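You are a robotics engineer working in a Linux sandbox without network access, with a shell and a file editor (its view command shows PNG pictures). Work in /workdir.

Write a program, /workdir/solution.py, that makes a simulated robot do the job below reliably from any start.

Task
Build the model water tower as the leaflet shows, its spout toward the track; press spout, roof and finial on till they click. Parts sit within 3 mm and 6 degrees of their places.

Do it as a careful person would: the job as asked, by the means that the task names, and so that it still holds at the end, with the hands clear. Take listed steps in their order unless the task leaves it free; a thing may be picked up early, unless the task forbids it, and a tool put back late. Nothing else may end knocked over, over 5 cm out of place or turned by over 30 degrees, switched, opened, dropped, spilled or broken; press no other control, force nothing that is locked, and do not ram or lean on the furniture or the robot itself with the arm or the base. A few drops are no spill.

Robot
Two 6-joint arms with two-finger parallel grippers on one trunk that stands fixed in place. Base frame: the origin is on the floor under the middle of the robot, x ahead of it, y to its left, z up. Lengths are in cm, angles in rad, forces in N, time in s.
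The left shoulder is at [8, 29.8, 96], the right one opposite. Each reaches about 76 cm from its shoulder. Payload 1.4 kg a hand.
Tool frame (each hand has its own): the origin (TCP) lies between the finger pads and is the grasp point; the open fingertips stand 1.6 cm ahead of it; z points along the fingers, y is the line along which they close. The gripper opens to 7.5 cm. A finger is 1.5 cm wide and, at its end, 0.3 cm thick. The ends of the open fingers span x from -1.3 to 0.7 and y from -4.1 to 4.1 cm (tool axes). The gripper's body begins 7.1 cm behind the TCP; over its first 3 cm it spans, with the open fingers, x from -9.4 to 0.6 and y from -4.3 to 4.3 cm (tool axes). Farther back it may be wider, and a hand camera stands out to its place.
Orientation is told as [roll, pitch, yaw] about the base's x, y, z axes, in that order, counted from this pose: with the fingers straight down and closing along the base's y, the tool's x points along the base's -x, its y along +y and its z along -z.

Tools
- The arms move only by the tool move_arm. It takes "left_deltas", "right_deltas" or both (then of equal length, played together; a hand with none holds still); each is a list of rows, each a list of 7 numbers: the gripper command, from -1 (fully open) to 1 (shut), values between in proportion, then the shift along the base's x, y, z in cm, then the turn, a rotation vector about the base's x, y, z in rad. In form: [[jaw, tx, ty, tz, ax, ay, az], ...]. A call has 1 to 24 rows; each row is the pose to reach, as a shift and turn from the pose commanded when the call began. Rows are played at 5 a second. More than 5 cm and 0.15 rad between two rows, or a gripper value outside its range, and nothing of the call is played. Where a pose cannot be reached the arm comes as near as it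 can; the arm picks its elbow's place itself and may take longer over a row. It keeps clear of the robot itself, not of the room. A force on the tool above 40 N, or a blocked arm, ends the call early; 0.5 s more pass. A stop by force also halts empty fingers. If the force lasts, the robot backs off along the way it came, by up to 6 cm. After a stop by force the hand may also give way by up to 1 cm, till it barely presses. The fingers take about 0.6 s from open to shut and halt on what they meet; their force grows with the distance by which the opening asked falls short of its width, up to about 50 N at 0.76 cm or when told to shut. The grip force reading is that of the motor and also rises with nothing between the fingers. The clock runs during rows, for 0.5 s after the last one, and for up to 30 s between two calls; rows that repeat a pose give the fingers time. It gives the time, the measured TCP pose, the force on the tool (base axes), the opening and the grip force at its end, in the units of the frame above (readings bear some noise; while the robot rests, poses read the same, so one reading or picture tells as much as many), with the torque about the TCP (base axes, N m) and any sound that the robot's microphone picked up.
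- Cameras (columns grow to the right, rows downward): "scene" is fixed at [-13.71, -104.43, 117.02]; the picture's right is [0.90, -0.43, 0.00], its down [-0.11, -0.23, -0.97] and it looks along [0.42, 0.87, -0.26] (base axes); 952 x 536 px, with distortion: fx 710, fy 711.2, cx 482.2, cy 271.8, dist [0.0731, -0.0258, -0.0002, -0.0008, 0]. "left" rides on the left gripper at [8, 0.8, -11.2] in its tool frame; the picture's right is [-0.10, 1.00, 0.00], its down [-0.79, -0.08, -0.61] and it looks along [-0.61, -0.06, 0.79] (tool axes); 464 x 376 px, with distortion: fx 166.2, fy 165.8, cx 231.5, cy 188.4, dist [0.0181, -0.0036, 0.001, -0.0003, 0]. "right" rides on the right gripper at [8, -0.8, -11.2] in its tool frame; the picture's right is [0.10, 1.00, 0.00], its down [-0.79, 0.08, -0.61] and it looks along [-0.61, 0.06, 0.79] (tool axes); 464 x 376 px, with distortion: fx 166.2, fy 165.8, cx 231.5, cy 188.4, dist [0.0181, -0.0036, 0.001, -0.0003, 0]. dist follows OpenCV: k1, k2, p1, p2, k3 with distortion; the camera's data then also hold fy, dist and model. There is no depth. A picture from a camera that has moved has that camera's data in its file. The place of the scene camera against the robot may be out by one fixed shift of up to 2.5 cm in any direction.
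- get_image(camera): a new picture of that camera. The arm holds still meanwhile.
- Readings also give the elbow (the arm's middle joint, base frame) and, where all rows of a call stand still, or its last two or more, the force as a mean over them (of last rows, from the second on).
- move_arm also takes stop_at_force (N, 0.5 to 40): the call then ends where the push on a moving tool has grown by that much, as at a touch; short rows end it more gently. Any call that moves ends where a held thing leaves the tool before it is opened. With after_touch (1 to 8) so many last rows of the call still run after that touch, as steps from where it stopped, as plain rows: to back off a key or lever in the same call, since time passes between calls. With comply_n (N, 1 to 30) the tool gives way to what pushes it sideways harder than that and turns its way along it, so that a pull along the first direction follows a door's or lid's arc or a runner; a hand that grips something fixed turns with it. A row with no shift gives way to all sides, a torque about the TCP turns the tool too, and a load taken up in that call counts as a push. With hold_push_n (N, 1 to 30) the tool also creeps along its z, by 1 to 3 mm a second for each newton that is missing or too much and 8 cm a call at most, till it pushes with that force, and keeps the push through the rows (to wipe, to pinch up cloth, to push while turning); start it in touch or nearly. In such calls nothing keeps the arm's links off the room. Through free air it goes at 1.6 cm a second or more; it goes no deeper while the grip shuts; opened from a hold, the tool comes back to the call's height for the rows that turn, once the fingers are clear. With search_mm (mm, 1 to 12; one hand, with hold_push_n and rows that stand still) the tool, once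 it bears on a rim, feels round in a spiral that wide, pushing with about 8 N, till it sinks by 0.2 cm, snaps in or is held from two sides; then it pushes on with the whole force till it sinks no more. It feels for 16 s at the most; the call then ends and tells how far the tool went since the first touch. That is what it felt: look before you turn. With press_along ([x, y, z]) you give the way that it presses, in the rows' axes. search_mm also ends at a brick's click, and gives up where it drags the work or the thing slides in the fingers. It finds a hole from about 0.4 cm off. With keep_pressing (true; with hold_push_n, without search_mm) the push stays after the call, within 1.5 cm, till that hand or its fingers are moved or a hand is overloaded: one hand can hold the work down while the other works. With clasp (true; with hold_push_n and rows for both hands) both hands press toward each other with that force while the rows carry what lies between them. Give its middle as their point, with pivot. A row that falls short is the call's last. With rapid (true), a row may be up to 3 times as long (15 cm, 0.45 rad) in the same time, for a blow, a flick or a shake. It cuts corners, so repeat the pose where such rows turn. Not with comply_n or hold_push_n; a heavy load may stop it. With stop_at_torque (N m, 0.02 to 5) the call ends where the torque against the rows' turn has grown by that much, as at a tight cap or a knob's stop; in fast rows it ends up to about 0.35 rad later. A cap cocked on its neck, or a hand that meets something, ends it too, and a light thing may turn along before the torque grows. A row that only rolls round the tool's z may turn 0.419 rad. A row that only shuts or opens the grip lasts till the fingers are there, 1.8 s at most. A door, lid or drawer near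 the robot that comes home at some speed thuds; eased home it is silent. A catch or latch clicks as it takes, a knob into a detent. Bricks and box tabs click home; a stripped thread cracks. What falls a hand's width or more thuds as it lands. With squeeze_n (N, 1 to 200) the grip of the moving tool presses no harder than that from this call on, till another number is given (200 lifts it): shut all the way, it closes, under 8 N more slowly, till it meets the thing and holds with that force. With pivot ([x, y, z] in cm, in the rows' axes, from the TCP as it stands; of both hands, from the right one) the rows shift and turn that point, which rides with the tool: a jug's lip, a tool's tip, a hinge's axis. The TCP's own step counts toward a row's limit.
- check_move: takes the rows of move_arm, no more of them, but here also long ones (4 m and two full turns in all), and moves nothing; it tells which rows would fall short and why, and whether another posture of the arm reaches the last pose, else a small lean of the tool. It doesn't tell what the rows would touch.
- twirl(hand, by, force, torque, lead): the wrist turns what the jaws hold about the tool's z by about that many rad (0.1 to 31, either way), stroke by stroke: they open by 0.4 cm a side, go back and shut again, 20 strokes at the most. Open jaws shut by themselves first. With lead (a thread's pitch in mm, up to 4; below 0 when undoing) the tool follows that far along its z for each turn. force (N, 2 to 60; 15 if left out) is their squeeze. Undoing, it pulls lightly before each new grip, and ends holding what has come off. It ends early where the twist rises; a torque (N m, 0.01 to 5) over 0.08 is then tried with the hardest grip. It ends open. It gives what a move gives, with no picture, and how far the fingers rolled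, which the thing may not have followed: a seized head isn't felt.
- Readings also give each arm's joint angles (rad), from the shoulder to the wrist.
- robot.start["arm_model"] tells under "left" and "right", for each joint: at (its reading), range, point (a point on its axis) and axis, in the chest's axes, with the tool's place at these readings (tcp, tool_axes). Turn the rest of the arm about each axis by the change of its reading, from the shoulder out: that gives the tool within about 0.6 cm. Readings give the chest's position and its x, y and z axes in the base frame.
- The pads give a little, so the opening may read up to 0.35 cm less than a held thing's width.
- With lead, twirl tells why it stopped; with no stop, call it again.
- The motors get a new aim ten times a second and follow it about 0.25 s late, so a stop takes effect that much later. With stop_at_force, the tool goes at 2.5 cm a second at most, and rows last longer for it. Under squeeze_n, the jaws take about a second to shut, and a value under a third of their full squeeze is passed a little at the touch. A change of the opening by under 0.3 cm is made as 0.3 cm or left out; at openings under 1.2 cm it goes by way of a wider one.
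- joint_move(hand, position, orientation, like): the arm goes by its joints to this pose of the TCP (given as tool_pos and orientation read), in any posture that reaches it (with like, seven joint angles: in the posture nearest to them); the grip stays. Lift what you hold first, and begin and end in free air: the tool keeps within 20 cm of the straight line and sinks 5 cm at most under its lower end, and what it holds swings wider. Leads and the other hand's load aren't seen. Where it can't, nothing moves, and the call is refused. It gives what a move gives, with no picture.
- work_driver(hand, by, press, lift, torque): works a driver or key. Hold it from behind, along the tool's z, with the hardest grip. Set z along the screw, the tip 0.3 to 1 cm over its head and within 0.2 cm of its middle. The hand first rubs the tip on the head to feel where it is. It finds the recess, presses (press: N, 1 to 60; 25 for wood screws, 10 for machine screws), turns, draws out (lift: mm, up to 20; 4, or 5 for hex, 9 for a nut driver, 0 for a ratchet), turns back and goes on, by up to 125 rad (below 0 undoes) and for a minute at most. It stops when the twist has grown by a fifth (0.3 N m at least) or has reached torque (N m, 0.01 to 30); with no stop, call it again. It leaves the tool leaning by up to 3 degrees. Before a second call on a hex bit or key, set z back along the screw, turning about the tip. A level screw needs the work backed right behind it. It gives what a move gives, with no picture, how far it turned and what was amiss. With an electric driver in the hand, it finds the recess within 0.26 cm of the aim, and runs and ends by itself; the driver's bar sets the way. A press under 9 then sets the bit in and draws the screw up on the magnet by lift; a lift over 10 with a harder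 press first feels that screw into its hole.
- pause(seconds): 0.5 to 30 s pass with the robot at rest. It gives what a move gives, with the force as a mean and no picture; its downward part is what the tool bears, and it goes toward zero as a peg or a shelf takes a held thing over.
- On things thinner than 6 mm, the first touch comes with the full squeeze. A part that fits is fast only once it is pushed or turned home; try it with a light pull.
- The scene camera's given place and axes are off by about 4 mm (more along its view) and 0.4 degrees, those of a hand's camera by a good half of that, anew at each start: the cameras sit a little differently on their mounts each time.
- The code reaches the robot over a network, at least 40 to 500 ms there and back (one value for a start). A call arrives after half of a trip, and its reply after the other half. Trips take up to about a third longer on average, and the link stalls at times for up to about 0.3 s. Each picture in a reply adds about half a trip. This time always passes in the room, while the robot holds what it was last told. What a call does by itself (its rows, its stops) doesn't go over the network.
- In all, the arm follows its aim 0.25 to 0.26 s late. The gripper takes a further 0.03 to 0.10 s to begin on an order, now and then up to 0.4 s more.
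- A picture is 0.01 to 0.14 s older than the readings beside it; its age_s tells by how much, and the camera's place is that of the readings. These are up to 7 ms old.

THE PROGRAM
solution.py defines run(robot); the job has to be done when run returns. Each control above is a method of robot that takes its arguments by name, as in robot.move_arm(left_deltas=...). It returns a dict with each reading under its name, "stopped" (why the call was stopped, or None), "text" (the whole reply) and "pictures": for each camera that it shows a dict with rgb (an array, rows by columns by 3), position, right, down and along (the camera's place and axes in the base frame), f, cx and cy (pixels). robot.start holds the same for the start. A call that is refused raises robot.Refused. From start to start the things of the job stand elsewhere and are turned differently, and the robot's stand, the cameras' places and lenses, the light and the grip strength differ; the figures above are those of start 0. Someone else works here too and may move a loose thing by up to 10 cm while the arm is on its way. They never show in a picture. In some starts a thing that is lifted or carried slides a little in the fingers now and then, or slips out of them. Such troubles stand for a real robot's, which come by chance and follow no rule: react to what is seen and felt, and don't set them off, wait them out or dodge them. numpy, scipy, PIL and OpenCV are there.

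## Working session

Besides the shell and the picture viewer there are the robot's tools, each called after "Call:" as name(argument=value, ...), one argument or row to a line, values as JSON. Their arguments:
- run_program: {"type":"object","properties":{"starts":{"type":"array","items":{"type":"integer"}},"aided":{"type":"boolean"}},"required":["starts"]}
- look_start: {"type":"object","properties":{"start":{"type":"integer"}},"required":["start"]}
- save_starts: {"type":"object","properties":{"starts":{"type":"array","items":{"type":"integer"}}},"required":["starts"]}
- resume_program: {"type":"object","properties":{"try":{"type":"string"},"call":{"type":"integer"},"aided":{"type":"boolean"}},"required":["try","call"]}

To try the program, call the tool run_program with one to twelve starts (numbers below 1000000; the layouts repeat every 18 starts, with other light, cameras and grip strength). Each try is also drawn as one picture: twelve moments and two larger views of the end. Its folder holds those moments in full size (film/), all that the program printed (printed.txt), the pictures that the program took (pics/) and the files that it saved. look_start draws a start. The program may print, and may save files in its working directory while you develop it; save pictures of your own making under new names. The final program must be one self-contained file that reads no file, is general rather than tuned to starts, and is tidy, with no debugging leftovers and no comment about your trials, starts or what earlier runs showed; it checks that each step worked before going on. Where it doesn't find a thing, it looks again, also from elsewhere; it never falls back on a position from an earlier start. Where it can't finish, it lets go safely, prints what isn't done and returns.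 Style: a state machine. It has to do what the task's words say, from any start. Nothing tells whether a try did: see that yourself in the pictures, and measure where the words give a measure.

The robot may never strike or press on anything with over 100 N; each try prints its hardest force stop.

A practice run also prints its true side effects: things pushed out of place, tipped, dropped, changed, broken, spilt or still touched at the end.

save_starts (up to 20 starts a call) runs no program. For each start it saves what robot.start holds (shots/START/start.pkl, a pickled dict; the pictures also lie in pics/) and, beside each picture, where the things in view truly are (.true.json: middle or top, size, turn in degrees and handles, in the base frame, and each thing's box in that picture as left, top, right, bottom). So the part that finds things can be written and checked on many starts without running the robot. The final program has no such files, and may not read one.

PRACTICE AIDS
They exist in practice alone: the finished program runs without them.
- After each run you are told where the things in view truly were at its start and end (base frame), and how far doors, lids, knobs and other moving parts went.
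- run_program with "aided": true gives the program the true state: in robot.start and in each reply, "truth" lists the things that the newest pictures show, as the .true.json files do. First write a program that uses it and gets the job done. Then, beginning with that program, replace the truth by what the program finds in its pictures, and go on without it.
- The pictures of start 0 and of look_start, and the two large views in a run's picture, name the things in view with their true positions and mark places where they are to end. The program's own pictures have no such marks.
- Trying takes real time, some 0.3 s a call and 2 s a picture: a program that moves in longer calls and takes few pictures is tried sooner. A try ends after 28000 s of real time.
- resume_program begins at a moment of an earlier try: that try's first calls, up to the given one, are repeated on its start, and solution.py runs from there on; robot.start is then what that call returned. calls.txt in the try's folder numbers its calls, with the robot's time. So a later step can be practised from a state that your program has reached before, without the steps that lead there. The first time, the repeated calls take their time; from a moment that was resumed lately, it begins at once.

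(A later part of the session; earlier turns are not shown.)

```bash
cd /workdir && cat src/d_parts.py src/e_world.py
```

```text
from c_view import *
from functools import lru_cache

# ----------------------------------------------------------------------------
# The kit. A part's frame has its origin under its middle and z up as it is built in;
# the footing's lies on its top under the tower, with the track toward -y.
# ----------------------------------------------------------------------------
CONCRETE, SHADOW, BALLAST = (205, 195, 170), (55, 52, 45), (140, 125, 105)
BOARD, PINE, BROWN = (200, 150, 95), (240, 205, 145), (80, 52, 42)
CREAM, DECK, RED = (235, 225, 180), (165, 135, 100), (165, 65, 55)
SLATE, WHITE, BLACK, STEEL = (110, 112, 120), (245, 240, 230), (48, 46, 48), (205, 205, 205)


def at(x=0.0, y=0.0, z=0.0, yaw=0.0):
    return pose(rot(Z * yaw), [x, y, z])


def footing_shape():
    s = Shape(0.3).box(15.0, (-9.8, 6.2), (-1.97, 0), CONCRETE)
    s.pocket(0, -7.62, 0, 14.9, 4.24, BALLAST, 0).line(np.array([-7.4, -5.5, 0]), np.array([7.4, -5.5, 0]))
    for y, wide, long in ((-2.1, 5.26, 0.86), (2.1, 5.26, 0.86), (0, 2.06, 2.06), (3.7, 2.06, 0.86)):
        s.pocket(0, y, 0, wide, long, SHADOW)
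    return s.done()


def trestle_rack_shape():
    s = Shape(0.6).box(19.0, 22.0, (0, 0.6), BOARD)
    return s.box((-8.5, -0.5), 18.0, (0.6, 1.6), PINE).box((3, 8), (3, 7), (0.6, 1.6), PINE).done()


def tank_rack_shape():
    s = Shape(0.6).box(19.0, 22.0, (0, 0.6), BOARD)
    for y in (-8.5, -3.0):
        s.box((-7.8, -3.2), (y - 0.3, y + 0.3), (0.6, 1.6), PINE)
    return s.lathe([(0.25, 0.6), (0.25, 1.5)], STEEL, at(1.9, -3.9), 0).done()


def leaflet_shape():
    sheet = [[x, y, z] for x in (-21, 21) for y, z in ((0, 0.15), (0.25, 0), (17.0, 26.5), (17.25, 26.35))]
    return Shape(1.0).solid(np.array(sheet), WHITE).done()


def casing_shape():
    return Shape(0.25).box(2.0, 2.0, (0, 6.9), CREAM).done()


def bent_shape():
    s = Shape(0.25).box(5.2, 0.8, (0, 1.25), BROWN).box(5.2, 0.8, (6.33, 6.93), BROWN)
    s.box(0.54, 0.8, (1.25, 6.33), BROWN)
    for side in (-1, 1):
        s.box((2.1 * side - 0.27, 2.1 * side + 0.27), 0.8, (1.25, 6.33), BROWN)
        s.lathe([(0.19, 6.93), (0.19, 7.55)], BROWN, at(2.0 * side))
        s.rod([2.1 * side, 0, 1.25], [-2.1 * side, 0, 6.4], 0.1, BROWN, 0)
    return s.done()


def platform_shape():
    s = Shape(0.25).box(5.8, (-4.6, 3.1), (0, 0.78), DECK).lathe([(0.5, 0.78), (0.5, 1.5)], DECK)
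    s.box(0.44, (-4.12, -3.68), (0.78, 1.65), BLACK)
    for x, y in ((-2, -2.1), (-2, 2.1), (2, -2.1), (2, 2.1)):
        s.bore(x, y, 0.78, 0.25, SHADOW)
    return s.done()


def spout_shape():
    s = Shape(0.2).box(1.15, 1.15, (0, 3.0), BLACK)
    s.rod([0, -0.5, 1.31], [0, -3.09, 2.95], 0.16, STEEL, 0.5)
    return s.rod([0, -3.09, 2.95], [0, -3.5, 2.5], 0.16, STEEL, 0.5).done()


def tank_shape():
    return Shape(0.25).lathe([(2.8, 0), (2.8, 4.96)], RED).bore(0, 0, 4.96, 2.49, (80, 32, 28)).done()


def roof_shape():
    s = Shape(0.25).lathe([(2.4, 0), (2.4, 0.7)], SLATE).lathe([(2.95, 0.7), (2.95, 1.48), (0.35, 3.04)], SLATE)
    return s.lathe([(0.3, 3.04), (0.3, 3.5)], SLATE).done()


def finial_shape():
    s = Shape(0.15).lathe([(0.65, 0), (0.65, 1.22)], WHITE)
    return s.lathe([(0.23, 1.22), (0.44, 1.8), (0.05, 2.36)], WHITE, rims=False).done()


def ladder_shape():
    s = Shape(0.3).box(2.0, 0.8, (0, 1.0), STEEL)
    for side in (-1, 1):
        s.box((0.72 * side - 0.125, 0.72 * side + 0.125), 0.3, (1.0, 12.8), STEEL)
    return s.done()


def resting_poses(shape, twins):
    """The poses in which a shape can lie on level ground with its middle over the origin,
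    each with the tilt that it takes to tip it over; the steadiest first."""
    hull, middle = ConvexHull(shape.vertices), shape.skin(shape.radius / 10).mean(0)
    found = []
    for plane in hull.equations:
        down = plane[:3]
        if all(max(twin[:3, :3] @ down @ -T[2, :3] for twin in twins) < 0.985 for T, _ in found):
            R = turn_onto(down, -Z)
            points = (shape.vertices - middle) @ R.T
            height = -points[:, 2].min()
            foot = ConvexHull(points[points[:, 2] < 0.02 - height, :2])
            margin = math.atan2(-foot.equations[:, 2].max(), height)
            if margin > 0.04:
                found.append((pose(R, height * Z - R @ middle), margin))
    return sorted(found, key=lambda rest: -rest[1])


class Part:
    """A kind of thing: its shape, the turns about z that leave it the same, and where it can be pinched.

    A pinch is a point, the axis along which the fingers close (None: any level one) and the width there.
    """

    def __init__(self, name, shape, folds=1, pinches=()):
        self.name, self.shape, self.pinches = name, shape, pinches
        self.round = folds > 4
        self.twins = [at(yaw=2 * np.pi * i / folds) for i in range(folds)]
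        if pinches:
            self.skin = shape.skin(min(0.6, shape.radius / 4))
            self.rests = resting_poses(shape, self.twins)


ROUND = 24
FOOTING = Part("footing", footing_shape())
TRESTLE_RACK = Part("trestle rack", trestle_rack_shape())
TANK_RACK = Part("tank rack", tank_rack_shape())
LEAFLET = Part("leaflet", leaflet_shape())
CASING = Part("frost casing", casing_shape(), 4, [((0, 0, z), axis, 2.0) for z in (5.7, 3.9) for axis in (X, Y)])
BENT = Part("bent", bent_shape(), 2, [((0, 0, 6.6), X, 5.2), ((0, 0, 6.45), Y, 0.8), ((0, 0, 4.0), X, 4.74)])
PLATFORM = Part("platform", platform_shape(), 1, [((0, y, 0.5), X, 5.8) for y in (-0.6, 0.9, -2.0)])
SPOUT = Part("spout", spout_shape(), 1, [((0, 0, 2.3), X, 1.15), ((0, 0, 2.55), Y, 1.15)])
TANK = Part("tank", tank_shape(), ROUND, [((0, 0, 3.8), None, 5.6)])
ROOF = Part("roof", roof_shape(), ROUND, [((0, 0, 1.15), None, 5.9)])
FINIAL = Part("finial", finial_shape(), ROUND, [((0, 0, 0.8), None, 1.3)])
LADDER = Part("ladder", ladder_shape(), 2, [((0, 0, z), X, 1.7) for z in (11.8, 9.0, 6.0)] + [((0.7, 0, 12.0), Y, 0.3)])

# ----------------------------------------------------------------------------
# The gripper, in the tool's frame
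# ----------------------------------------------------------------------------
OPEN = 7.5
GRIPPER_GREY = (52, 52, 55)
FINGER_SECTIONS = [(1.51, -0.56, 0.0, 0.26), (-1.14, -2.78, 0.04, 0.735), (-2.85, -4.65, 0.15, 1.45),
                   (-4.6, -9.3, 0.3, 3.2), (-6.0, -9.3, 0.3, 3.2)]  # z, back x, inner y, outer y


def add_finger(shape, side, width):
    cuts = [np.array([[x, side * (width / 2 + y), z] for y in (inner, outer) for x in (0.62, back)])
            for z, back, inner, outer in FINGER_SECTIONS]
    for a, b in zip(cuts, cuts[1:]):
        shape.solid(np.vstack([a, b]), GRIPPER_GREY, 0)
    for a, b in zip(cuts[:2], cuts[1:3]):
        shape.line(a[1], b[1])
        shape.line(a[2], b[2])
    shape.line(cuts[0][0], cuts[0][1])
    shape.line(cuts[0][0], cuts[0][2])
    return shape


def add_palm(shape):
    shape.box((-9.4, 0.7), 8.8, (-8.2, -4.7), GRIPPER_GREY, 0)
    return shape.lathe([(2.8, -20), (2.8, -8.2)], GRIPPER_GREY, at(-4.4), 0)


def add_camera(shape):
    return shape.box((-2, 8), 1.6, (-12.2, -11.2), GRIPPER_GREY, 0).box((7.6, 9.9), 3.2, (-12.9, -10.6), GRIPPER_GREY, 0)


@lru_cache(maxsize=200)
def hand_shape(width, camera=False):
    shape = add_palm(add_finger(add_finger(Shape(0.25), 1, width), -1, width))
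    return (add_camera(shape) if camera else shape).done()


def hand_skin():
    """Points on the shut gripper, the side (-1, 0, 1) that each moves to as it opens, and a radius for each."""
    finger = add_finger(Shape(1), 1, 0).done()
    fine, coarse = finger.skin(0.45), finger.skin(1.5)
    one = np.vstack([fine[fine[:, 2] > -1.5], coarse[coarse[:, 2] <= -1.5]])
    palm = add_camera(add_palm(Shape(1))).done().skin(2.2)
    points = np.vstack([one, one * [1, -1, 1], palm])
    sides = np.repeat([1, -1, 0], [len(one), len(one), len(palm)])
    return points, sides, np.interp(-points[:, 2], [-1.5, 1.5, 5, 10], [0.05, 0.1, 0.4, 0.6])


HAND_POINTS, HAND_SIDES, HAND_RADII = hand_skin()
from d_parts import *


class Trouble(Exception):
    """A step did not go as planned; the state machine decides what comes next."""


# ----------------------------------------------------------------------------
# An arm: its readings, its commands, and where it truly is
# ----------------------------------------------------------------------------
OFFSETS, BASE, PLAY, MOUNT = (slice(i, i + 6) for i in range(0, 24, 6))
JOINT_PLAY = np.array([0.0022, 0.0015, 0.0015, 0.002, 0.003, 0.003])


class Arm:
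    """The readings come from the motors. error holds the estimate of what lies between them and the truth:
    joint offsets, a nudge of the arm's foot, the joints' play since the last move, and a nudge of the camera."""

    def __init__(self, robot, name, first):
        start = robot.start
        self.robot, self.name, self.slot = robot, name, np.arange(first, first + 24)
        self.side = 1 if name == "left" else -1
        chest = pose(np.array(start["chest axes"]).T, start["chest position"])
        self.kin = Kinematics(start["arm_model"][name], chest)
        self.foot = pose(None, self.kin.points[0])
        self.error = np.zeros(24)
        self.load, self.opening = None, OPEN
        self.sent = pose(from_rpy(start[name + "_orientation"]), start[name + "_tool_pos"])
        self.mount = inv(self.sent) @ View(start["pictures"][name]).T
        self.take(start)

    def take(self, reply):
        reading = {key[len(self.name) + 1:]: value for key, value in reply.items() if key.startswith(self.name)}
        self.width, self.force = reading["grip_width"], np.array(reading["force"])
        self.q = np.array(reading["joint angles"])[REAL_JOINTS]
        self.reads(pose(from_rpy(reading["orientation"]), reading["tool_pos"]))

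    def reads(self, T):
        q = self.kin.inverse(T)
        self.read, self.q = T, self.q if np.isnan(q).any() else q
        self.refresh()

    def refresh(self):
        self.base = nudged(self.foot, self.error[BASE]) @ inv(self.foot)
        self.tool = self.chain(self.q + self.error[PLAY])[2]
        self.camera = self.tool @ nudged(self.mount, self.error[MOUNT])

    def chain(self, q):
        """The true places of the joints' points and axes and of the tool when the joints read q."""
        points, axes, T = self.kin.chain(q + self.error[OFFSETS])
        return apply(self.base, points), axes @ self.base[:3, :3].T, self.base @ T

    def joints(self, T, slack=0.0):
        """What the joints must read for the tool to be truly at T; None where that leaves less slack."""
        q = self.kin.inverse(inv(self.base) @ T) - self.error[OFFSETS]
        return q if self.kin.slack(q) >= slack else None

    def slack(self, T):
        return self.kin.slack(self.kin.inverse(inv(self.base) @ T) - self.error[OFFSETS])

    def rates(self, point):
        """How the errors nudge a frame at point that rides on the tool."""
        points, axes, _ = self.chain(self.q)
        joints = np.vstack([np.cross(axes, point - points).T, axes.T])
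        return np.hstack([joints, carry(point - self.foot[:3, 3]), joints, np.zeros((6, 6))])

    def play(self, poses, **options):
        """Sends poses (as the motors should read them) as rows; gives the last reply."""
        jaw = float(np.clip(1 - 2 * self.opening / OPEN, -1, 1))
        for i in range(0, len(poses), 24):
            rows = [[jaw] + gap(self.sent, T).tolist() for T in poses[i:i + 24]]
            reply = self.robot.move_arm(**{self.name + "_deltas": rows}, **options)
            self.take(reply)
            self.sent = poses[i:i + 24][-1]
            if reply["stopped"] or "hold_push_n" in options:
                self.sent = self.read
                break
        return reply

    def photograph(self):
        picture = self.robot.get_image(camera=self.name)["pictures"][self.name]
        view = View(picture)
        self.reads(view.T @ inv(self.mount))
        view.arm, view.q, view.width, view.T = self, self.q, self.width, self.camera
        return view


# ----------------------------------------------------------------------------
# The world: one Kalman filter over both arms' errors and all bodies' poses
# ----------------------------------------------------------------------------
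SLID = spread([0.3, 0.3, 0.01], [0.001, 0.001, 0.04])
BUMPED = spread([0.5, 0.5, 0.2], [0.08, 0.08, 0.12])
SLIPPED = spread([0.3, 0.08, 0.3], [0.03, 0.15, 0.03])
ROCKED = spread(0.08, 0.03)


class Body:
    """One thing. T is its pose in the room, or in the tool's frame while an arm holds it; None until it is found.
    base is the body that it is plugged into, and with which it moves."""

    def __init__(self, part, first):
        self.part, self.shape, self.name = part, part.shape, part.name
        self.slot = np.arange(first, first + 6)
        self.T, self.holder, self.base = None, None, None

    @property
    def pose(self):
        return self.holder.tool @ self.T if self.holder else self.T

    @property
    def centre(self):
        return apply(self.pose, self.shape.centre)

    @property
    def leeway(self):
        """How it may have moved, if it is not seen where it was."""
        return SLIPPED if self.holder else ROCKED if self.base else BUMPED if self.part.pinches else SLID


class World:
    def __init__(self, robot):
        self.rng = np.random.default_rng(0)
        self.arms = [Arm(robot, "left", 0), Arm(robot, "right", 24)]
        kit = [FOOTING, TRESTLE_RACK, TANK_RACK, LEAFLET, CASING, BENT, BENT, PLATFORM, SPOUT, TANK, ROOF, FINIAL,
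               LADDER]
        self.bodies = [Body(part, 48 + 6 * i) for i, part in enumerate(kit)]
        self.cov = np.zeros((48 + 6 * len(kit),) * 2)
        for arm in self.arms:
            sigma = np.r_[0.015, 0.015, 0.02, 0.05, 0.04, 0.04, [1.2] * 3, [0.003] * 3, JOINT_PLAY,
                          [0.22] * 3, [0.003] * 3]
            self.cov[arm.slot, arm.slot] = sigma ** 2
            self.correct(self.tool_rates(arm, arm.tool[:3, 3]), np.diag([2.5] * 3 + [0] * 3), np.zeros(6))

    def other(self, arm):
        return self.arms[arm is self.arms[0]]

    def known(self, but=()):
        return [body for body in self.bodies if body.T is not None and body not in but]

    # -- the filter
    def tool_rates(self, arm, point):
        H = np.zeros((6, len(self.cov)))
        H[:, arm.slot] = arm.rates(point)
        return H

    def camera_rates(self, arm, point):
        H = self.tool_rates(arm, point)
        H[:, arm.slot[MOUNT]] = carry(point - arm.camera[:3, 3]) @ turned(arm.tool[:3, :3])
        return H

    def body_rates(self, body, point):
        H = self.tool_rates(body.holder, point) if body.holder else np.zeros((6, len(self.cov)))
        H[:, body.slot] = carry(point - body.pose[:3, 3]) @ turned(body.holder.tool[:3, :3] if body.holder else np.eye(3))
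        return H

    def correct(self, H, info, pull):
        """Takes in evidence whose cost is 0.5 z' info z - pull' z, where z is H times the state's correction."""
        PH = self.cov @ H.T
        gain = PH @ np.linalg.inv(np.eye(6) + info @ H @ PH)
        change = gain @ pull
        self.cov -= gain @ info @ PH.T
        self.cov = (self.cov + self.cov.T) / 2
        for arm in self.arms:
            arm.error += change[arm.slot]
            arm.refresh()
        for body in self.known():
            body.T = nudged(body.T, change[body.slot])

    def rewrite(self, slot, H, noise):
        """The errors in slot become H times the state, plus noise."""
        rows = H @ self.cov
        corner = rows @ H.T + noise
        self.cov[slot, :], self.cov[:, slot] = rows, rows.T
        self.cov[np.ix_(slot, slot)] = corner

    def moved(self, arm, strain=1.0):
        """After a move the joints sit anew in their play, which a load on the tool widens."""
        arm.error[PLAY] = 0
        arm.refresh()
        self.rewrite(arm.slot[PLAY], np.zeros((6, len(self.cov))), np.diag(JOINT_PLAY * strain) ** 2)
        self.cov[arm.slot[OFFSETS], arm.slot[OFFSETS]] += 0.0003 ** 2

    def stack(self, body):
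        """The body with all that is plugged into it."""
        return [body] + [rider for other in self.known() if other.base is body for rider in self.stack(other)]

    def loosen(self, body, cov):
        """The body's stack may have moved by a nudge with this spread (about its middle, in its parent's axes)."""
        about = apply(body.T, body.shape.centre)
        G = np.zeros((len(self.cov), 6))
        for rider in self.stack(body):
            G[rider.slot] = carry(rider.T[:3, 3] - about)
            if rider.part.round:
                G[rider.slot[3:]] -= np.outer(rider.T[:3, 2], rider.T[:3, 2]) @ G[rider.slot[3:]]
        self.cov += G @ cov @ G.T

    def put(self, body, T, cov, holder=None):
        """Starts the body's estimate afresh."""
        if body.holder:
            body.holder.load = None
        body.T, body.holder, body.base = T, holder, None
        if holder:
            holder.load = body
        self.rewrite(body.slot, np.zeros((6, len(self.cov))), 0)
        self.loosen(body, cov)

    def let_go(self, body):
        self.rewrite(body.slot, self.body_rates(body, body.pose[:3, 3]), 0)
        body.T, body.holder.load, body.holder = body.pose, None, None

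    def tie(self, body, base, T, cov):
        """Takes in that the body lies at the pose T within the spread cov, as seen from base (None: the room)."""
        point = body.pose[:3, 3]
        H = self.body_rates(body, point) - (self.body_rates(base, point) if base else 0)
        info = np.linalg.inv(cov)
        self.correct(H, info, info @ gap(body.pose, T))

    def doubt(self, body, base, point):
        """The covariance of the body's nudge about point, as seen from base."""
        H = self.body_rates(body, point) - self.body_rates(base, point)
        return H @ self.cov @ H.T

    # -- pictures
    def hands(self, viewer):
        """The grippers as things that hide others: shape, pose, and how much to allow around them."""
        return [(hand_shape(round(arm.width, 1), arm is not viewer), arm.tool, 0.12 if arm is viewer else 0.3)
                for arm in self.arms]

    def scene(self, but=()):
        return [(body.shape, body.pose) for body in self.known(but)]

    def absorb(self, view, H, fit, prior):
        """Takes in a fit, less sharp than it claims: edges are found with a bias, which tells most in depth."""
        points = apply(fit.T, fit.edges.local)
        middle, uv = points.mean(0), view.project(points)
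        ray = middle - view.T[:3, 3]
        pixel, size = norm(ray) / view.focal[0], 2 * math.sqrt(uv.var(0).sum())
        floor = spread(0.09 * pixel, 0.25 / size)
        floor[:3, :3] += np.outer(ray, ray) * (0.3 / size) ** 2
        A = carry(fit.T[:3, 3] - middle)
        soften = np.linalg.inv(np.eye(6) + fit.info @ A @ floor @ A.T)
        self.correct(H, soften @ fit.info, soften @ (fit.pull + fit.info @ gap(prior, fit.T)))

    def measure_fingers(self, view):
        arm = view.arm
        H = self.tool_rates(arm, arm.tool[:3, 3]) - self.camera_rates(arm, arm.tool[:3, 3])
        view.T = arm.camera
        fit = Fit(view, hand_shape(arm.width), arm.tool, H @ self.cov @ H.T, [], [], self.rng)
        if fit.match > 0.7:
            self.absorb(view, H, fit, arm.tool)
        return fit.match > 0.7

    def measure(self, view, body):
        """Fits the body to the view and takes the fit in if it is good; where it is not, tries whether the body
        has moved within its leeway. Gives the fit; its good tells whether it was taken."""
        arm, T = view.arm, body.pose
        view.T = arm.camera
        H = self.body_rates(body, T[:3, 3]) - self.camera_rates(arm, T[:3, 3])
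        surroundings = self.scene([body]), self.hands(arm), self.rng
        pixel = norm(body.centre - view.T[:3, 3]) / view.focal[0]
        cov = H @ self.cov @ H.T + spread(0.25 * pixel, 0.25 * pixel / body.shape.radius)
        fit = Fit(view, body.shape, T, cov, *surroundings)
        fit.good = fit.count > 8 and fit.match > 0.42 and fit.surprise < 25
        if fit.count > 8 and (not fit.good or fit.match < 0.6):
            A = carry(T[:3, 3] - body.centre) @ turned(body.holder.tool[:3, :3] if body.holder else np.eye(3))
            wide = Fit(view, body.shape, T, cov + A @ body.leeway @ A.T, *surroundings)
            if wide.count > 10 and wide.match > max(0.5, fit.match + 0.12 * fit.good):
                self.loosen(body, body.leeway)
                fit, wide.good = wide, True
        if fit.good:
            self.absorb(view, H, fit, T)
        return fit

    def look(self, arm, focus=()):
        """A picture by the arm's camera, fitted to the landmarks and the bodies in focus; gives the latter's fits."""
        view = arm.photograph()
        landmarks = [body for body in self.bodies[:3] if body.T is not None]
        landmarks = sorted(landmarks, key=lambda body: norm(body.centre - view.T[:3, 3]))[:2]
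        fits = {body: self.measure(view, body) for body in dict.fromkeys(landmarks + list(focus)) if body.T is not None}
        return {body: fits[body] for body in focus if body in fits}
```

```bash
cd /workdir && cat src/f_move.py src/g_grasp.py
```

```text
from e_world import *
from scipy.sparse.csgraph import dijkstra
from scipy.spatial.distance import cdist

# ----------------------------------------------------------------------------
# Keeping clear, and getting from one pose to another
# ----------------------------------------------------------------------------
ROBOT_PLATE = Shape(9).box((-20, 18.5), 84, (74, 85.5), BLACK, 0).done()
LINK_RADII = np.array([4.4] * 6 + [4.2] * 6 + [3.8, 3.6, 4.1, 3.5])


def link_spheres(points, axes, T, wrist_in_tool):
    """The middles of spheres that cover the upper arm, the forearm and the wrist."""
    shoulder, elbow, pitch = points[1:4]
    crook = elbow + 4.5 * np.cross(unit(pitch - elbow), axes[1])
    wrist = apply(T, wrist_in_tool)
    return np.vstack([np.linspace(shoulder, elbow, 6), np.linspace(crook, pitch, 6), wrist, (wrist + pitch) / 2,
                      wrist - 5.6 * axes[4], (wrist + pitch) / 2 - 4 * axes[4]])


class Room:
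    """What one arm has to keep clear of. With partner, that includes the other arm where it now stands."""

    def __init__(self, world, arm, but=(), partner=True):
        other = world.other(arm)
        self.arm, self.wall = arm, world.wall
        self.things = [(ROBOT_PLATE, np.eye(4))] + [(b.shape, b.pose) for b in world.known(but)
                                                    if not b.holder or (partner and b.holder is other)]
        self.spheres = np.zeros((0, 3))
        if partner:
            self.add_arm(other, other.q, other.width)

    def add_arm(self, other, q, width):
        points, axes, T = other.chain(q)
        self.spheres = link_spheres(points, axes, T, other.kin.wrist_in_tool)
        self.things.append((hand_shape(round(width, 1), True), T))
        return self

    def clearance(self, q, width, load=None):
        """The least distance of the arm at the joint readings q from anything; load is a part and its grip."""
        joints, axes, T = self.arm.chain(q)
        links = link_spheres(joints, axes, T, self.arm.kin.wrist_in_tool)
        local, radii = HAND_POINTS + np.outer(HAND_SIDES * width / 2, Y), HAND_RADII
        if load:
            local = np.vstack([local, apply(load[1], load[0].skin[::2])])
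            radii = np.pad(radii, (0, len(local) - len(radii)), constant_values=0.1)
        hand = apply(T, local)
        points, radii = np.vstack([hand, links[3:]]), np.r_[radii, LINK_RADII[3:]]
        least = min((points[:, 2] - radii).min() - TABLE_Z, self.wall - (points[:, 1] + radii).max())
        low, high = points.min(0) - 7, points.max(0) + 7
        for shape, place in self.things:
            middle = apply(place, shape.centre)
            if (middle + shape.radius > low).all() and (middle - shape.radius < high).all():
                least = min(least, (shape.distance(place, points) - radii).min())
        least = min(least, (cdist(hand[::3], links[:10]) - LINK_RADII[:10]).min() + 1)
        if len(self.spheres):
            least = min(least, (cdist(points, self.spheres) - radii[:, None] - LINK_RADII).min() - 0.5)
        return float(least)

    def path(self, start, goal, width, load, rng):
        """Joint readings from start to goal, between which straight runs of the joints keep clear; else None."""
        arm, weight = self.arm, np.array([40, 35, 30, 22, 18, 10])
        ends = np.array([start, goal])
        room = np.array([self.clearance(q, width, load) for q in ends])
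        checked = {}

        def free(q):
            key = tuple(q.round(3))
            if key not in checked:
                away = np.linalg.norm((ends - q) * weight, axis=1)
                need = min(2.2, (np.minimum(0.6 * room, room - 0.1) + 0.12 * away).min())
                checked[key] = self.clearance(q, width, load) >= need
            return checked[key]

        def open_way(a, b):
            n = math.ceil(norm((b - a) * weight) / 1.5) + 1
            return all(free(q) for q in np.linspace(a, b, n + 1)[1:-1][rng.permutation(n - 1)])

        nodes, shut = [start, goal], set()
        tools = [arm.chain(q)[2] for q in ends]
        for effort in (0, 30, 150):
            vias = [shifted(T, up * Z - back * T[:3, 2]) for T in tools
                    for up, back in ((4, 0), (0, 4), (0, 9), (9, 0), (6, 6), (16, 0), (14, 8))] if not effort else []
            for _ in range(effort):
                T = arm.chain(start + (goal - start) * rng.uniform(-0.1, 1.1, 6))[2]
                vias.append(nudged(T, rng.normal(size=6) * [6, 6, 6, 0.3, 0.3, 0.4] + [-4, 0, 10, 0, 0, 0]))
            nodes += [q for q in (arm.joints(T, 0.03) for T in vias) if q is not None and free(q)]
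            cost = cdist(nodes * weight, nodes * weight) + 6
            for _ in range(200):
                for i, j in shut:
                    cost[i, j] = cost[j, i] = 0
                before = dijkstra(cost, indices=0, return_predecessors=True)[1]
                if before[1] < 0:
                    break
                route = [1]
                while route[0]:
                    route.insert(0, before[route[0]])
                blocked = next(((i, j) for i, j in zip(route, route[1:]) if not open_way(nodes[i], nodes[j])), None)
                if blocked is None:
                    return [nodes[i] for i in route]
                shut.add(blocked)


def eased(at_share, fastest=4.0):
    """Poses along at_share(0..1), slow at both ends and with no step too long for a row."""
    n = 1
    while True:
        s = np.arange(n + 1) / n
        poses = [at_share(share) for share in 0.3 * s + 0.7 * s * s * (3 - 2 * s)]
        steps = np.array([gap(a, b) for a, b in zip(poses, poses[1:])])
        over = max(np.linalg.norm(steps[:, :3], axis=1).max() / fastest, np.linalg.norm(steps[:, 3:], axis=1).max() / 0.135)
        if over <= 1:
            return poses[1:]
        n = max(n + 1, int(n * over * 0.9))


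class Mover(World):
    """The world with the moves that go through free air."""

    def __init__(self, robot):
        super().__init__(robot)
        self.wall = max(47.0, self.arms[0].tool[1, 3] + 8)

    def send(self, arm, poses, **options):
        reply = arm.play(poses, **options)
        self.moved(arm)
        if reply["stopped"] and not options:
            raise Trouble("the %s arm was stopped: %s" % (arm.name, reply["stopped"]))
        return reply

    def command(self, arm, T):
        """The pose that the motors should read for the tool to be truly at T."""
        q = arm.joints(T, -0.02)
        if q is None:
            raise Trouble("the %s arm cannot reach there" % arm.name)
        return arm.kin.forward(q)

    def straight(self, arm, T, fastest=1.0):
        start, goal = arm.sent, self.command(arm, T)
        self.send(arm, eased(lambda s: between(start, goal, s), fastest))

    def set_jaws(self, arm, opening, **options):
        arm.opening = min(opening, OPEN)
        return self.send(arm, [arm.sent] * 3, **options)

    def load_of(self, arm):
        return (arm.load.part, arm.load.T) if arm.load else None

    def travel(self, arm, T, opening=None):
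        """Takes the tool to T along a clear way; the other arm steps aside if it must."""
        goal, load, other = arm.joints(T, -0.02), self.load_of(arm), self.other(arm)
        if goal is None:
            raise Trouble("the %s arm cannot reach there" % arm.name)
        width = max(arm.width, opening or 0)
        for last in (False, True):
            room = Room(self, arm)
            hemmed = room.clearance(goal, width, load) < min(1.0, Room(self, arm, partner=False).clearance(goal, width, load) - 0.01)
            route = None if hemmed and not last else room.path(arm.q, goal, width, load, self.rng)
            if route is not None or last or other.load:
                break
            self.park(other)
        if route is None:
            raise Trouble("no clear way for the %s arm" % arm.name)
        for a, b in zip(route, route[1:]):
            if b is route[-1] and opening is not None:
                arm.opening = min(opening, OPEN)
            self.send(arm, eased(lambda s: arm.kin.forward(a + (b - a) * s), 3.0 if load else 4.0))
        miss = gap(arm.read, arm.sent)
        if norm(miss[:3]) > 1.5 or norm(miss[3:]) > 0.06:
            arm.sent = arm.read
            raise Trouble("the %s arm fell short" % arm.name)

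    def park(self, arm):
        T = pose(HAND_DOWN, [29, 31 * arm.side, 100])
        if norm(gap(arm.tool, T)) > 2:
            self.travel(arm, T)

    # -- looking from the side
    def sight_lines(self, eye, bodies, point, hands):
        """The share of each body's edges near point that eye can see."""
        shares = []
        for body in bodies:
            points = apply(body.pose, body.shape.points)
            near = np.linalg.norm(points - point, axis=1)
            points = points[near < np.sort(near)[len(near) // 2] + 0.5]
            points = points[::len(points) // 40 + 1]
            rays, reach = unit(points - eye), np.linalg.norm(points - eye, axis=1)
            shown = body.shape.cast(body.pose, eye, rays)[0] > reach - 0.15
            free = shown.copy()
            for shape, T in self.scene([body]) + hands:
                free &= shape.cast(T, eye, rays, 0.1)[0] > reach - 0.3
            shares.append(free.sum() / max(shown.sum(), 1))
        return shares

    def viewpoint(self, arm, bodies, point, across=(), room=None):
        """A tool pose from which the arm's camera sees the bodies near point, from a direction unlike those across."""
        room = room or Room(self, arm)
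        other, options = self.other(arm), []
        mount = nudged(arm.mount, arm.error[MOUNT])
        for azimuth in np.arange(0, 2 * np.pi, np.pi / 10):
            for rise in (0.3, 0.55, 0.85):
                ray = -np.array([math.cos(azimuth) * math.cos(rise), math.sin(azimuth) * math.cos(rise), math.sin(rise)])
                novel = min([math.sin(min(angle(ray, a), 1.2)) for a in across] or [1])
                for reach in (16, 20, 25, 32):
                    for roll in np.arange(0, 2 * np.pi, np.pi / 4):
                        options.append((novel / reach * (1 - 0.2 * rise), ray, reach, roll))
        options.sort(key=lambda option: -option[0])
        best, best_score, tried = None, 0.0, set()
        for merit, ray, reach, roll in options:
            if merit <= best_score or len(tried) > 60:
                break
            R = rot(ray * roll) @ turn_onto(unit([0, -0.42, 1]), ray)
            T = pose(R, point - ray * reach) @ inv(mount)
            q = None if (tuple(ray), reach) in tried else arm.joints(T, 0.06)
            if q is None or room.clearance(q, OPEN) < 2.0:
                continue
            tried.add((tuple(ray), reach))
            hands = [(hand_shape(OPEN), T), (hand_shape(round(other.width, 1), True), other.tool)]
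            score = merit * (0.05 + np.prod(self.sight_lines(point - ray * reach, bodies, point, hands)) ** (1 / len(bodies))) / 1.05
            if score > best_score:
                best, best_score = T, score
        return best
from f_move import *
from scipy import ndimage

# ----------------------------------------------------------------------------
# Which hand takes a part how, and where it must be set down on the way to change the grip
# ----------------------------------------------------------------------------
STAND_OFF = 3.5
LIFT = 2.5 * Z
HAND_CORNERS = hand_shape(3.0, True).vertices


@lru_cache(maxsize=None)
def grips_of(part):
    """All ways to hold a part: the tool's pose in the part's frame, the width there, and a cost."""
    found = []
    for rank, (point, axis, width) in enumerate(part.pinches):
        for closing in [X] if axis is None else [axis, -axis][:1 + (len(part.twins) == 1 or point[0] != 0)]:
            for lean in np.radians(np.arange(-180, 180, 6)):
                fingers = rot(closing * lean) @ -Z
                for depth, extra in ((0.6, 0.0), (1.2, 0.6)):
                    T = pose(tool_axes(closing, fingers), point - depth * fingers)
                    if hand_shape(width + 0.3).distance(T, part.skin).min() > 0.04:
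                        found.append((T, width, extra + 0.3 * rank))
    return found


class Spot:
    """A pose T at which a part is taken or left; entry is the shift by which it comes and goes.

    cost[arm, grip, twin] starts as a hopeful guess and is made exact, where needed, by verify.
    """

    def __init__(self, plan, T, entry=LIFT, toll=0.0):
        self.plan, self.T, self.entry, self.toll = plan, T, entry, toll
        self.tools = tools = T @ plan.twins[None] @ plan.grips[:, None]
        backed, raised = tools.copy(), tools.copy()
        backed[..., :3, 3] -= STAND_OFF * tools[..., :3, 2]
        raised[..., :3, 3] += entry
        lean = np.arccos(np.clip(-tools[..., 2, 2], -1, 1))
        above = lean < 1.7
        above[above] = (tools[above][:, 2, :3] @ HAND_CORNERS.T).min(-1) + tools[above][:, 2, 3] > TABLE_Z + 0.1
        self.cost = np.full((2,) + lean.shape, np.inf)
        for cost, arm in zip(self.cost, plan.arms):
            slack = arm.slack(np.stack([tools[above], backed[above], raised[above]])).min(0)
            cost[above] = np.where(slack > 0.05, 0.6 * lean[above] ** 2 + 5 * np.maximum(0.28 - slack, 0), np.inf)
            for hold in plan.failed:
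                if hold.arm is arm and norm(hold.tool[:3, 3] - T[:3, 3]) < 15:
                    cost += 4 * np.exp(-((tools - hold.tool) ** 2 * [8, 8, 8, 0.1]).sum((-1, -2)))
        self.openings = {}

    def verify(self, index):
        """Checks the hand against what stands around, and picks how far it opens there."""
        arm, room, T = self.plan.arms[index[0]], self.plan.rooms[index[0]], self.tools[index[1:]]
        width, best = self.plan.widths[index[1]], (np.inf, None)
        for margin, extra in ((0.85, 0.0), (0.5, 0.5), (0.3, 1.5)):
            opening = min(width + 2 * margin, OPEN)
            clear = room.clearance(arm.joints(T), opening)
            if clear > 0.08 and extra < best[0]:
                further = [(shifted(T, -s * STAND_OFF * T[:3, 2]), opening) for s in (0.5, 1)]
                further.append((shifted(T, self.entry), width))
                clear = min([clear] + [room.clearance(arm.joints(P, -1), w) for P, w in further])
                if clear > 0.08:
                    best = min(best, (extra + 2.5 * max(0.7 - clear, 0), opening))
            if clear < -1 or best[0] <= extra:
                break
        self.cost[index] += best[0]
        self.openings[index] = best[1]


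class Hold:
    """One hand's grip on a part at a spot. The part lies there at spot.T @ twin, the tool at that @ grip."""

    def __init__(self, spot, index):
        plan = spot.plan
        self.spot, self.arm, self.twin = spot, plan.arms[index[0]], plan.twins[index[2]]
        self.grip, self.width = plan.grips[index[1]], plan.widths[index[1]]
        self.tool, self.opening = spot.tools[index[1:]], spot.openings[index]


class Plan:
    """The search for the holds that bring a body, from where it lies or is held, to the pose seat."""

    def __init__(self, world, body, seat, entry, failed=()):
        self.world, self.body, self.arms, self.failed = world, body, world.arms, failed
        self.rooms = [Room(world, arm, [body], partner=False) for arm in world.arms]
        present = [(inv(body.T), body.holder.width, 0.0)] if body.holder else []
        self.grips, self.widths, self.costs = (np.array(column) for column in zip(*present + grips_of(body.part)))
        self.twins = np.array(body.part.twins)
        self.source, self.target = Spot(self, body.pose), Spot(self, seat, entry)
        if body.holder:
            index = (world.arms.index(body.holder), 0, 0)
            self.source.cost[:] = np.inf
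            self.source.cost[index], self.source.openings[index] = 0.0, None

    def best(self):
        """The holds (take, leave, take, leave, ...) of the best way; None if there is none."""
        holds, cost = self.route([], 1)
        if cost > 6:
            stations = self.stations()
            for legs in (2, 3, 4):
                if cost > 5 * legs - 4:
                    holds, cost = min((holds, cost), self.route(stations, legs), key=lambda way: way[1])
        self.cost = cost
        return holds

    def places(self):
        """Level places on the table or a rack with the most room around them, far apart."""
        racks = [body.centre[1] for body in self.world.bodies[1:3]]
        grid = np.mgrid[20:70:0.5, min(racks) - 14:max(racks) + 14:0.5].transpose(1, 2, 0)
        eye = np.array([45, np.mean(racks), 5000.0])
        rays = unit(np.dstack([grid, np.full(grid.shape[:2], TABLE_Z)]).reshape(-1, 3) - eye)
        depth = np.min([shape.cast(T, eye, rays)[0] for shape, T in self.world.scene([self.body])], axis=0)
        height = np.maximum(eye[2] + rays[:, 2] * depth, TABLE_Z).reshape(grid.shape[:2])
        offsets = np.hypot(*np.mgrid[-24:25, -24:25]) / 2
        under = offsets < self.body.shape.radius + 0.6
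        level = ndimage.maximum_filter(height, footprint=under) - ndimage.minimum_filter(height, footprint=under) < 0.25
        crowd = ndimage.grey_dilation(height, structure=-0.3 * offsets) - height
        cost = np.where(level & (height < TABLE_Z + 2.3), crowd + 0.06 * np.abs(grid[..., 0] - 38), np.inf)
        cost[(grid[..., 0] < 27) | (grid[..., 0] > 56) | (np.abs(grid[..., 1] - eye[1]) > np.ptp(racks) / 2 + 8)] = np.inf
        cost += 0.025 * np.abs(grid[..., 1]) + 1.0 * (height > TABLE_Z + 1.2)
        found = []
        while len(found) < 4 and cost.min() < np.inf:
            best = np.unravel_index(cost.argmin(), cost.shape)
            found.append(np.append(grid[best], height[best]))
            cost[np.linalg.norm(grid - grid[best], axis=-1) < 11] = np.inf
        return found

    def stations(self):
        part, spots = self.body.part, []
        for place in self.places():
            for rest, margin in part.rests:
                upright = abs(rest[2, 2]) > 0.99
                toll = 3 + 0.25 / margin + (part.round and not upright) * part.shape.radius
                for yaw in np.arange(0, 2 * np.pi / (len(part.twins) if upright else 1) - 0.01, np.pi / 6):
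                    spots.append(Spot(self, at(*place, yaw) @ rest, toll=toll))
        return spots

    def route(self, stations, legs):
        """The cheapest holds for so many carries, and their cost."""
        spots = [self.source] + stations + [self.target]
        best = np.array([spot.cost.min(-1).ravel() for spot in spots])
        tolls, grip_cost = np.array([spot.toll for spot in stations]), np.tile(self.costs, 2)
        regrip_cost = grip_cost.copy()
        if self.body.holder:
            regrip_cost[::len(self.grips)] = np.inf
        for _ in range(2500 if stations or legs == 1 else 0):
            held, trail = best[0] + grip_cost, []
            for _ in range(legs - 1):
                arriving = held + best[1:-1]
                leaving = (arriving.min(1) + tolls)[:, None] + best[1:-1] + regrip_cost
                held = leaving.min(0)
                trail.append((arriving.argmin(1), leaving.argmin(0)))
            node = int((held + best[-1]).argmin())
            total = held[node] + best[-1, node]
            if total == np.inf:
                break
            steps = [(len(spots) - 1, node)]
            for came_by, came_from in trail[::-1]:
                station = came_from[node]
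                steps += [(station + 1, node), (station + 1, came_by[station])]
                node = came_by[station]
            holds = []
            for i, node in [(0, node)] + steps[::-1]:
                index = divmod(int(node), len(self.grips))
                index += (int(spots[i].cost[index].argmin()),)
                if index not in spots[i].openings:
                    spots[i].verify(index)
                    best[i, node] = spots[i].cost[index[:2]].min()
                    break
                holds.append(Hold(spots[i], index))
            else:
                return holds, total
        return None, np.inf
```

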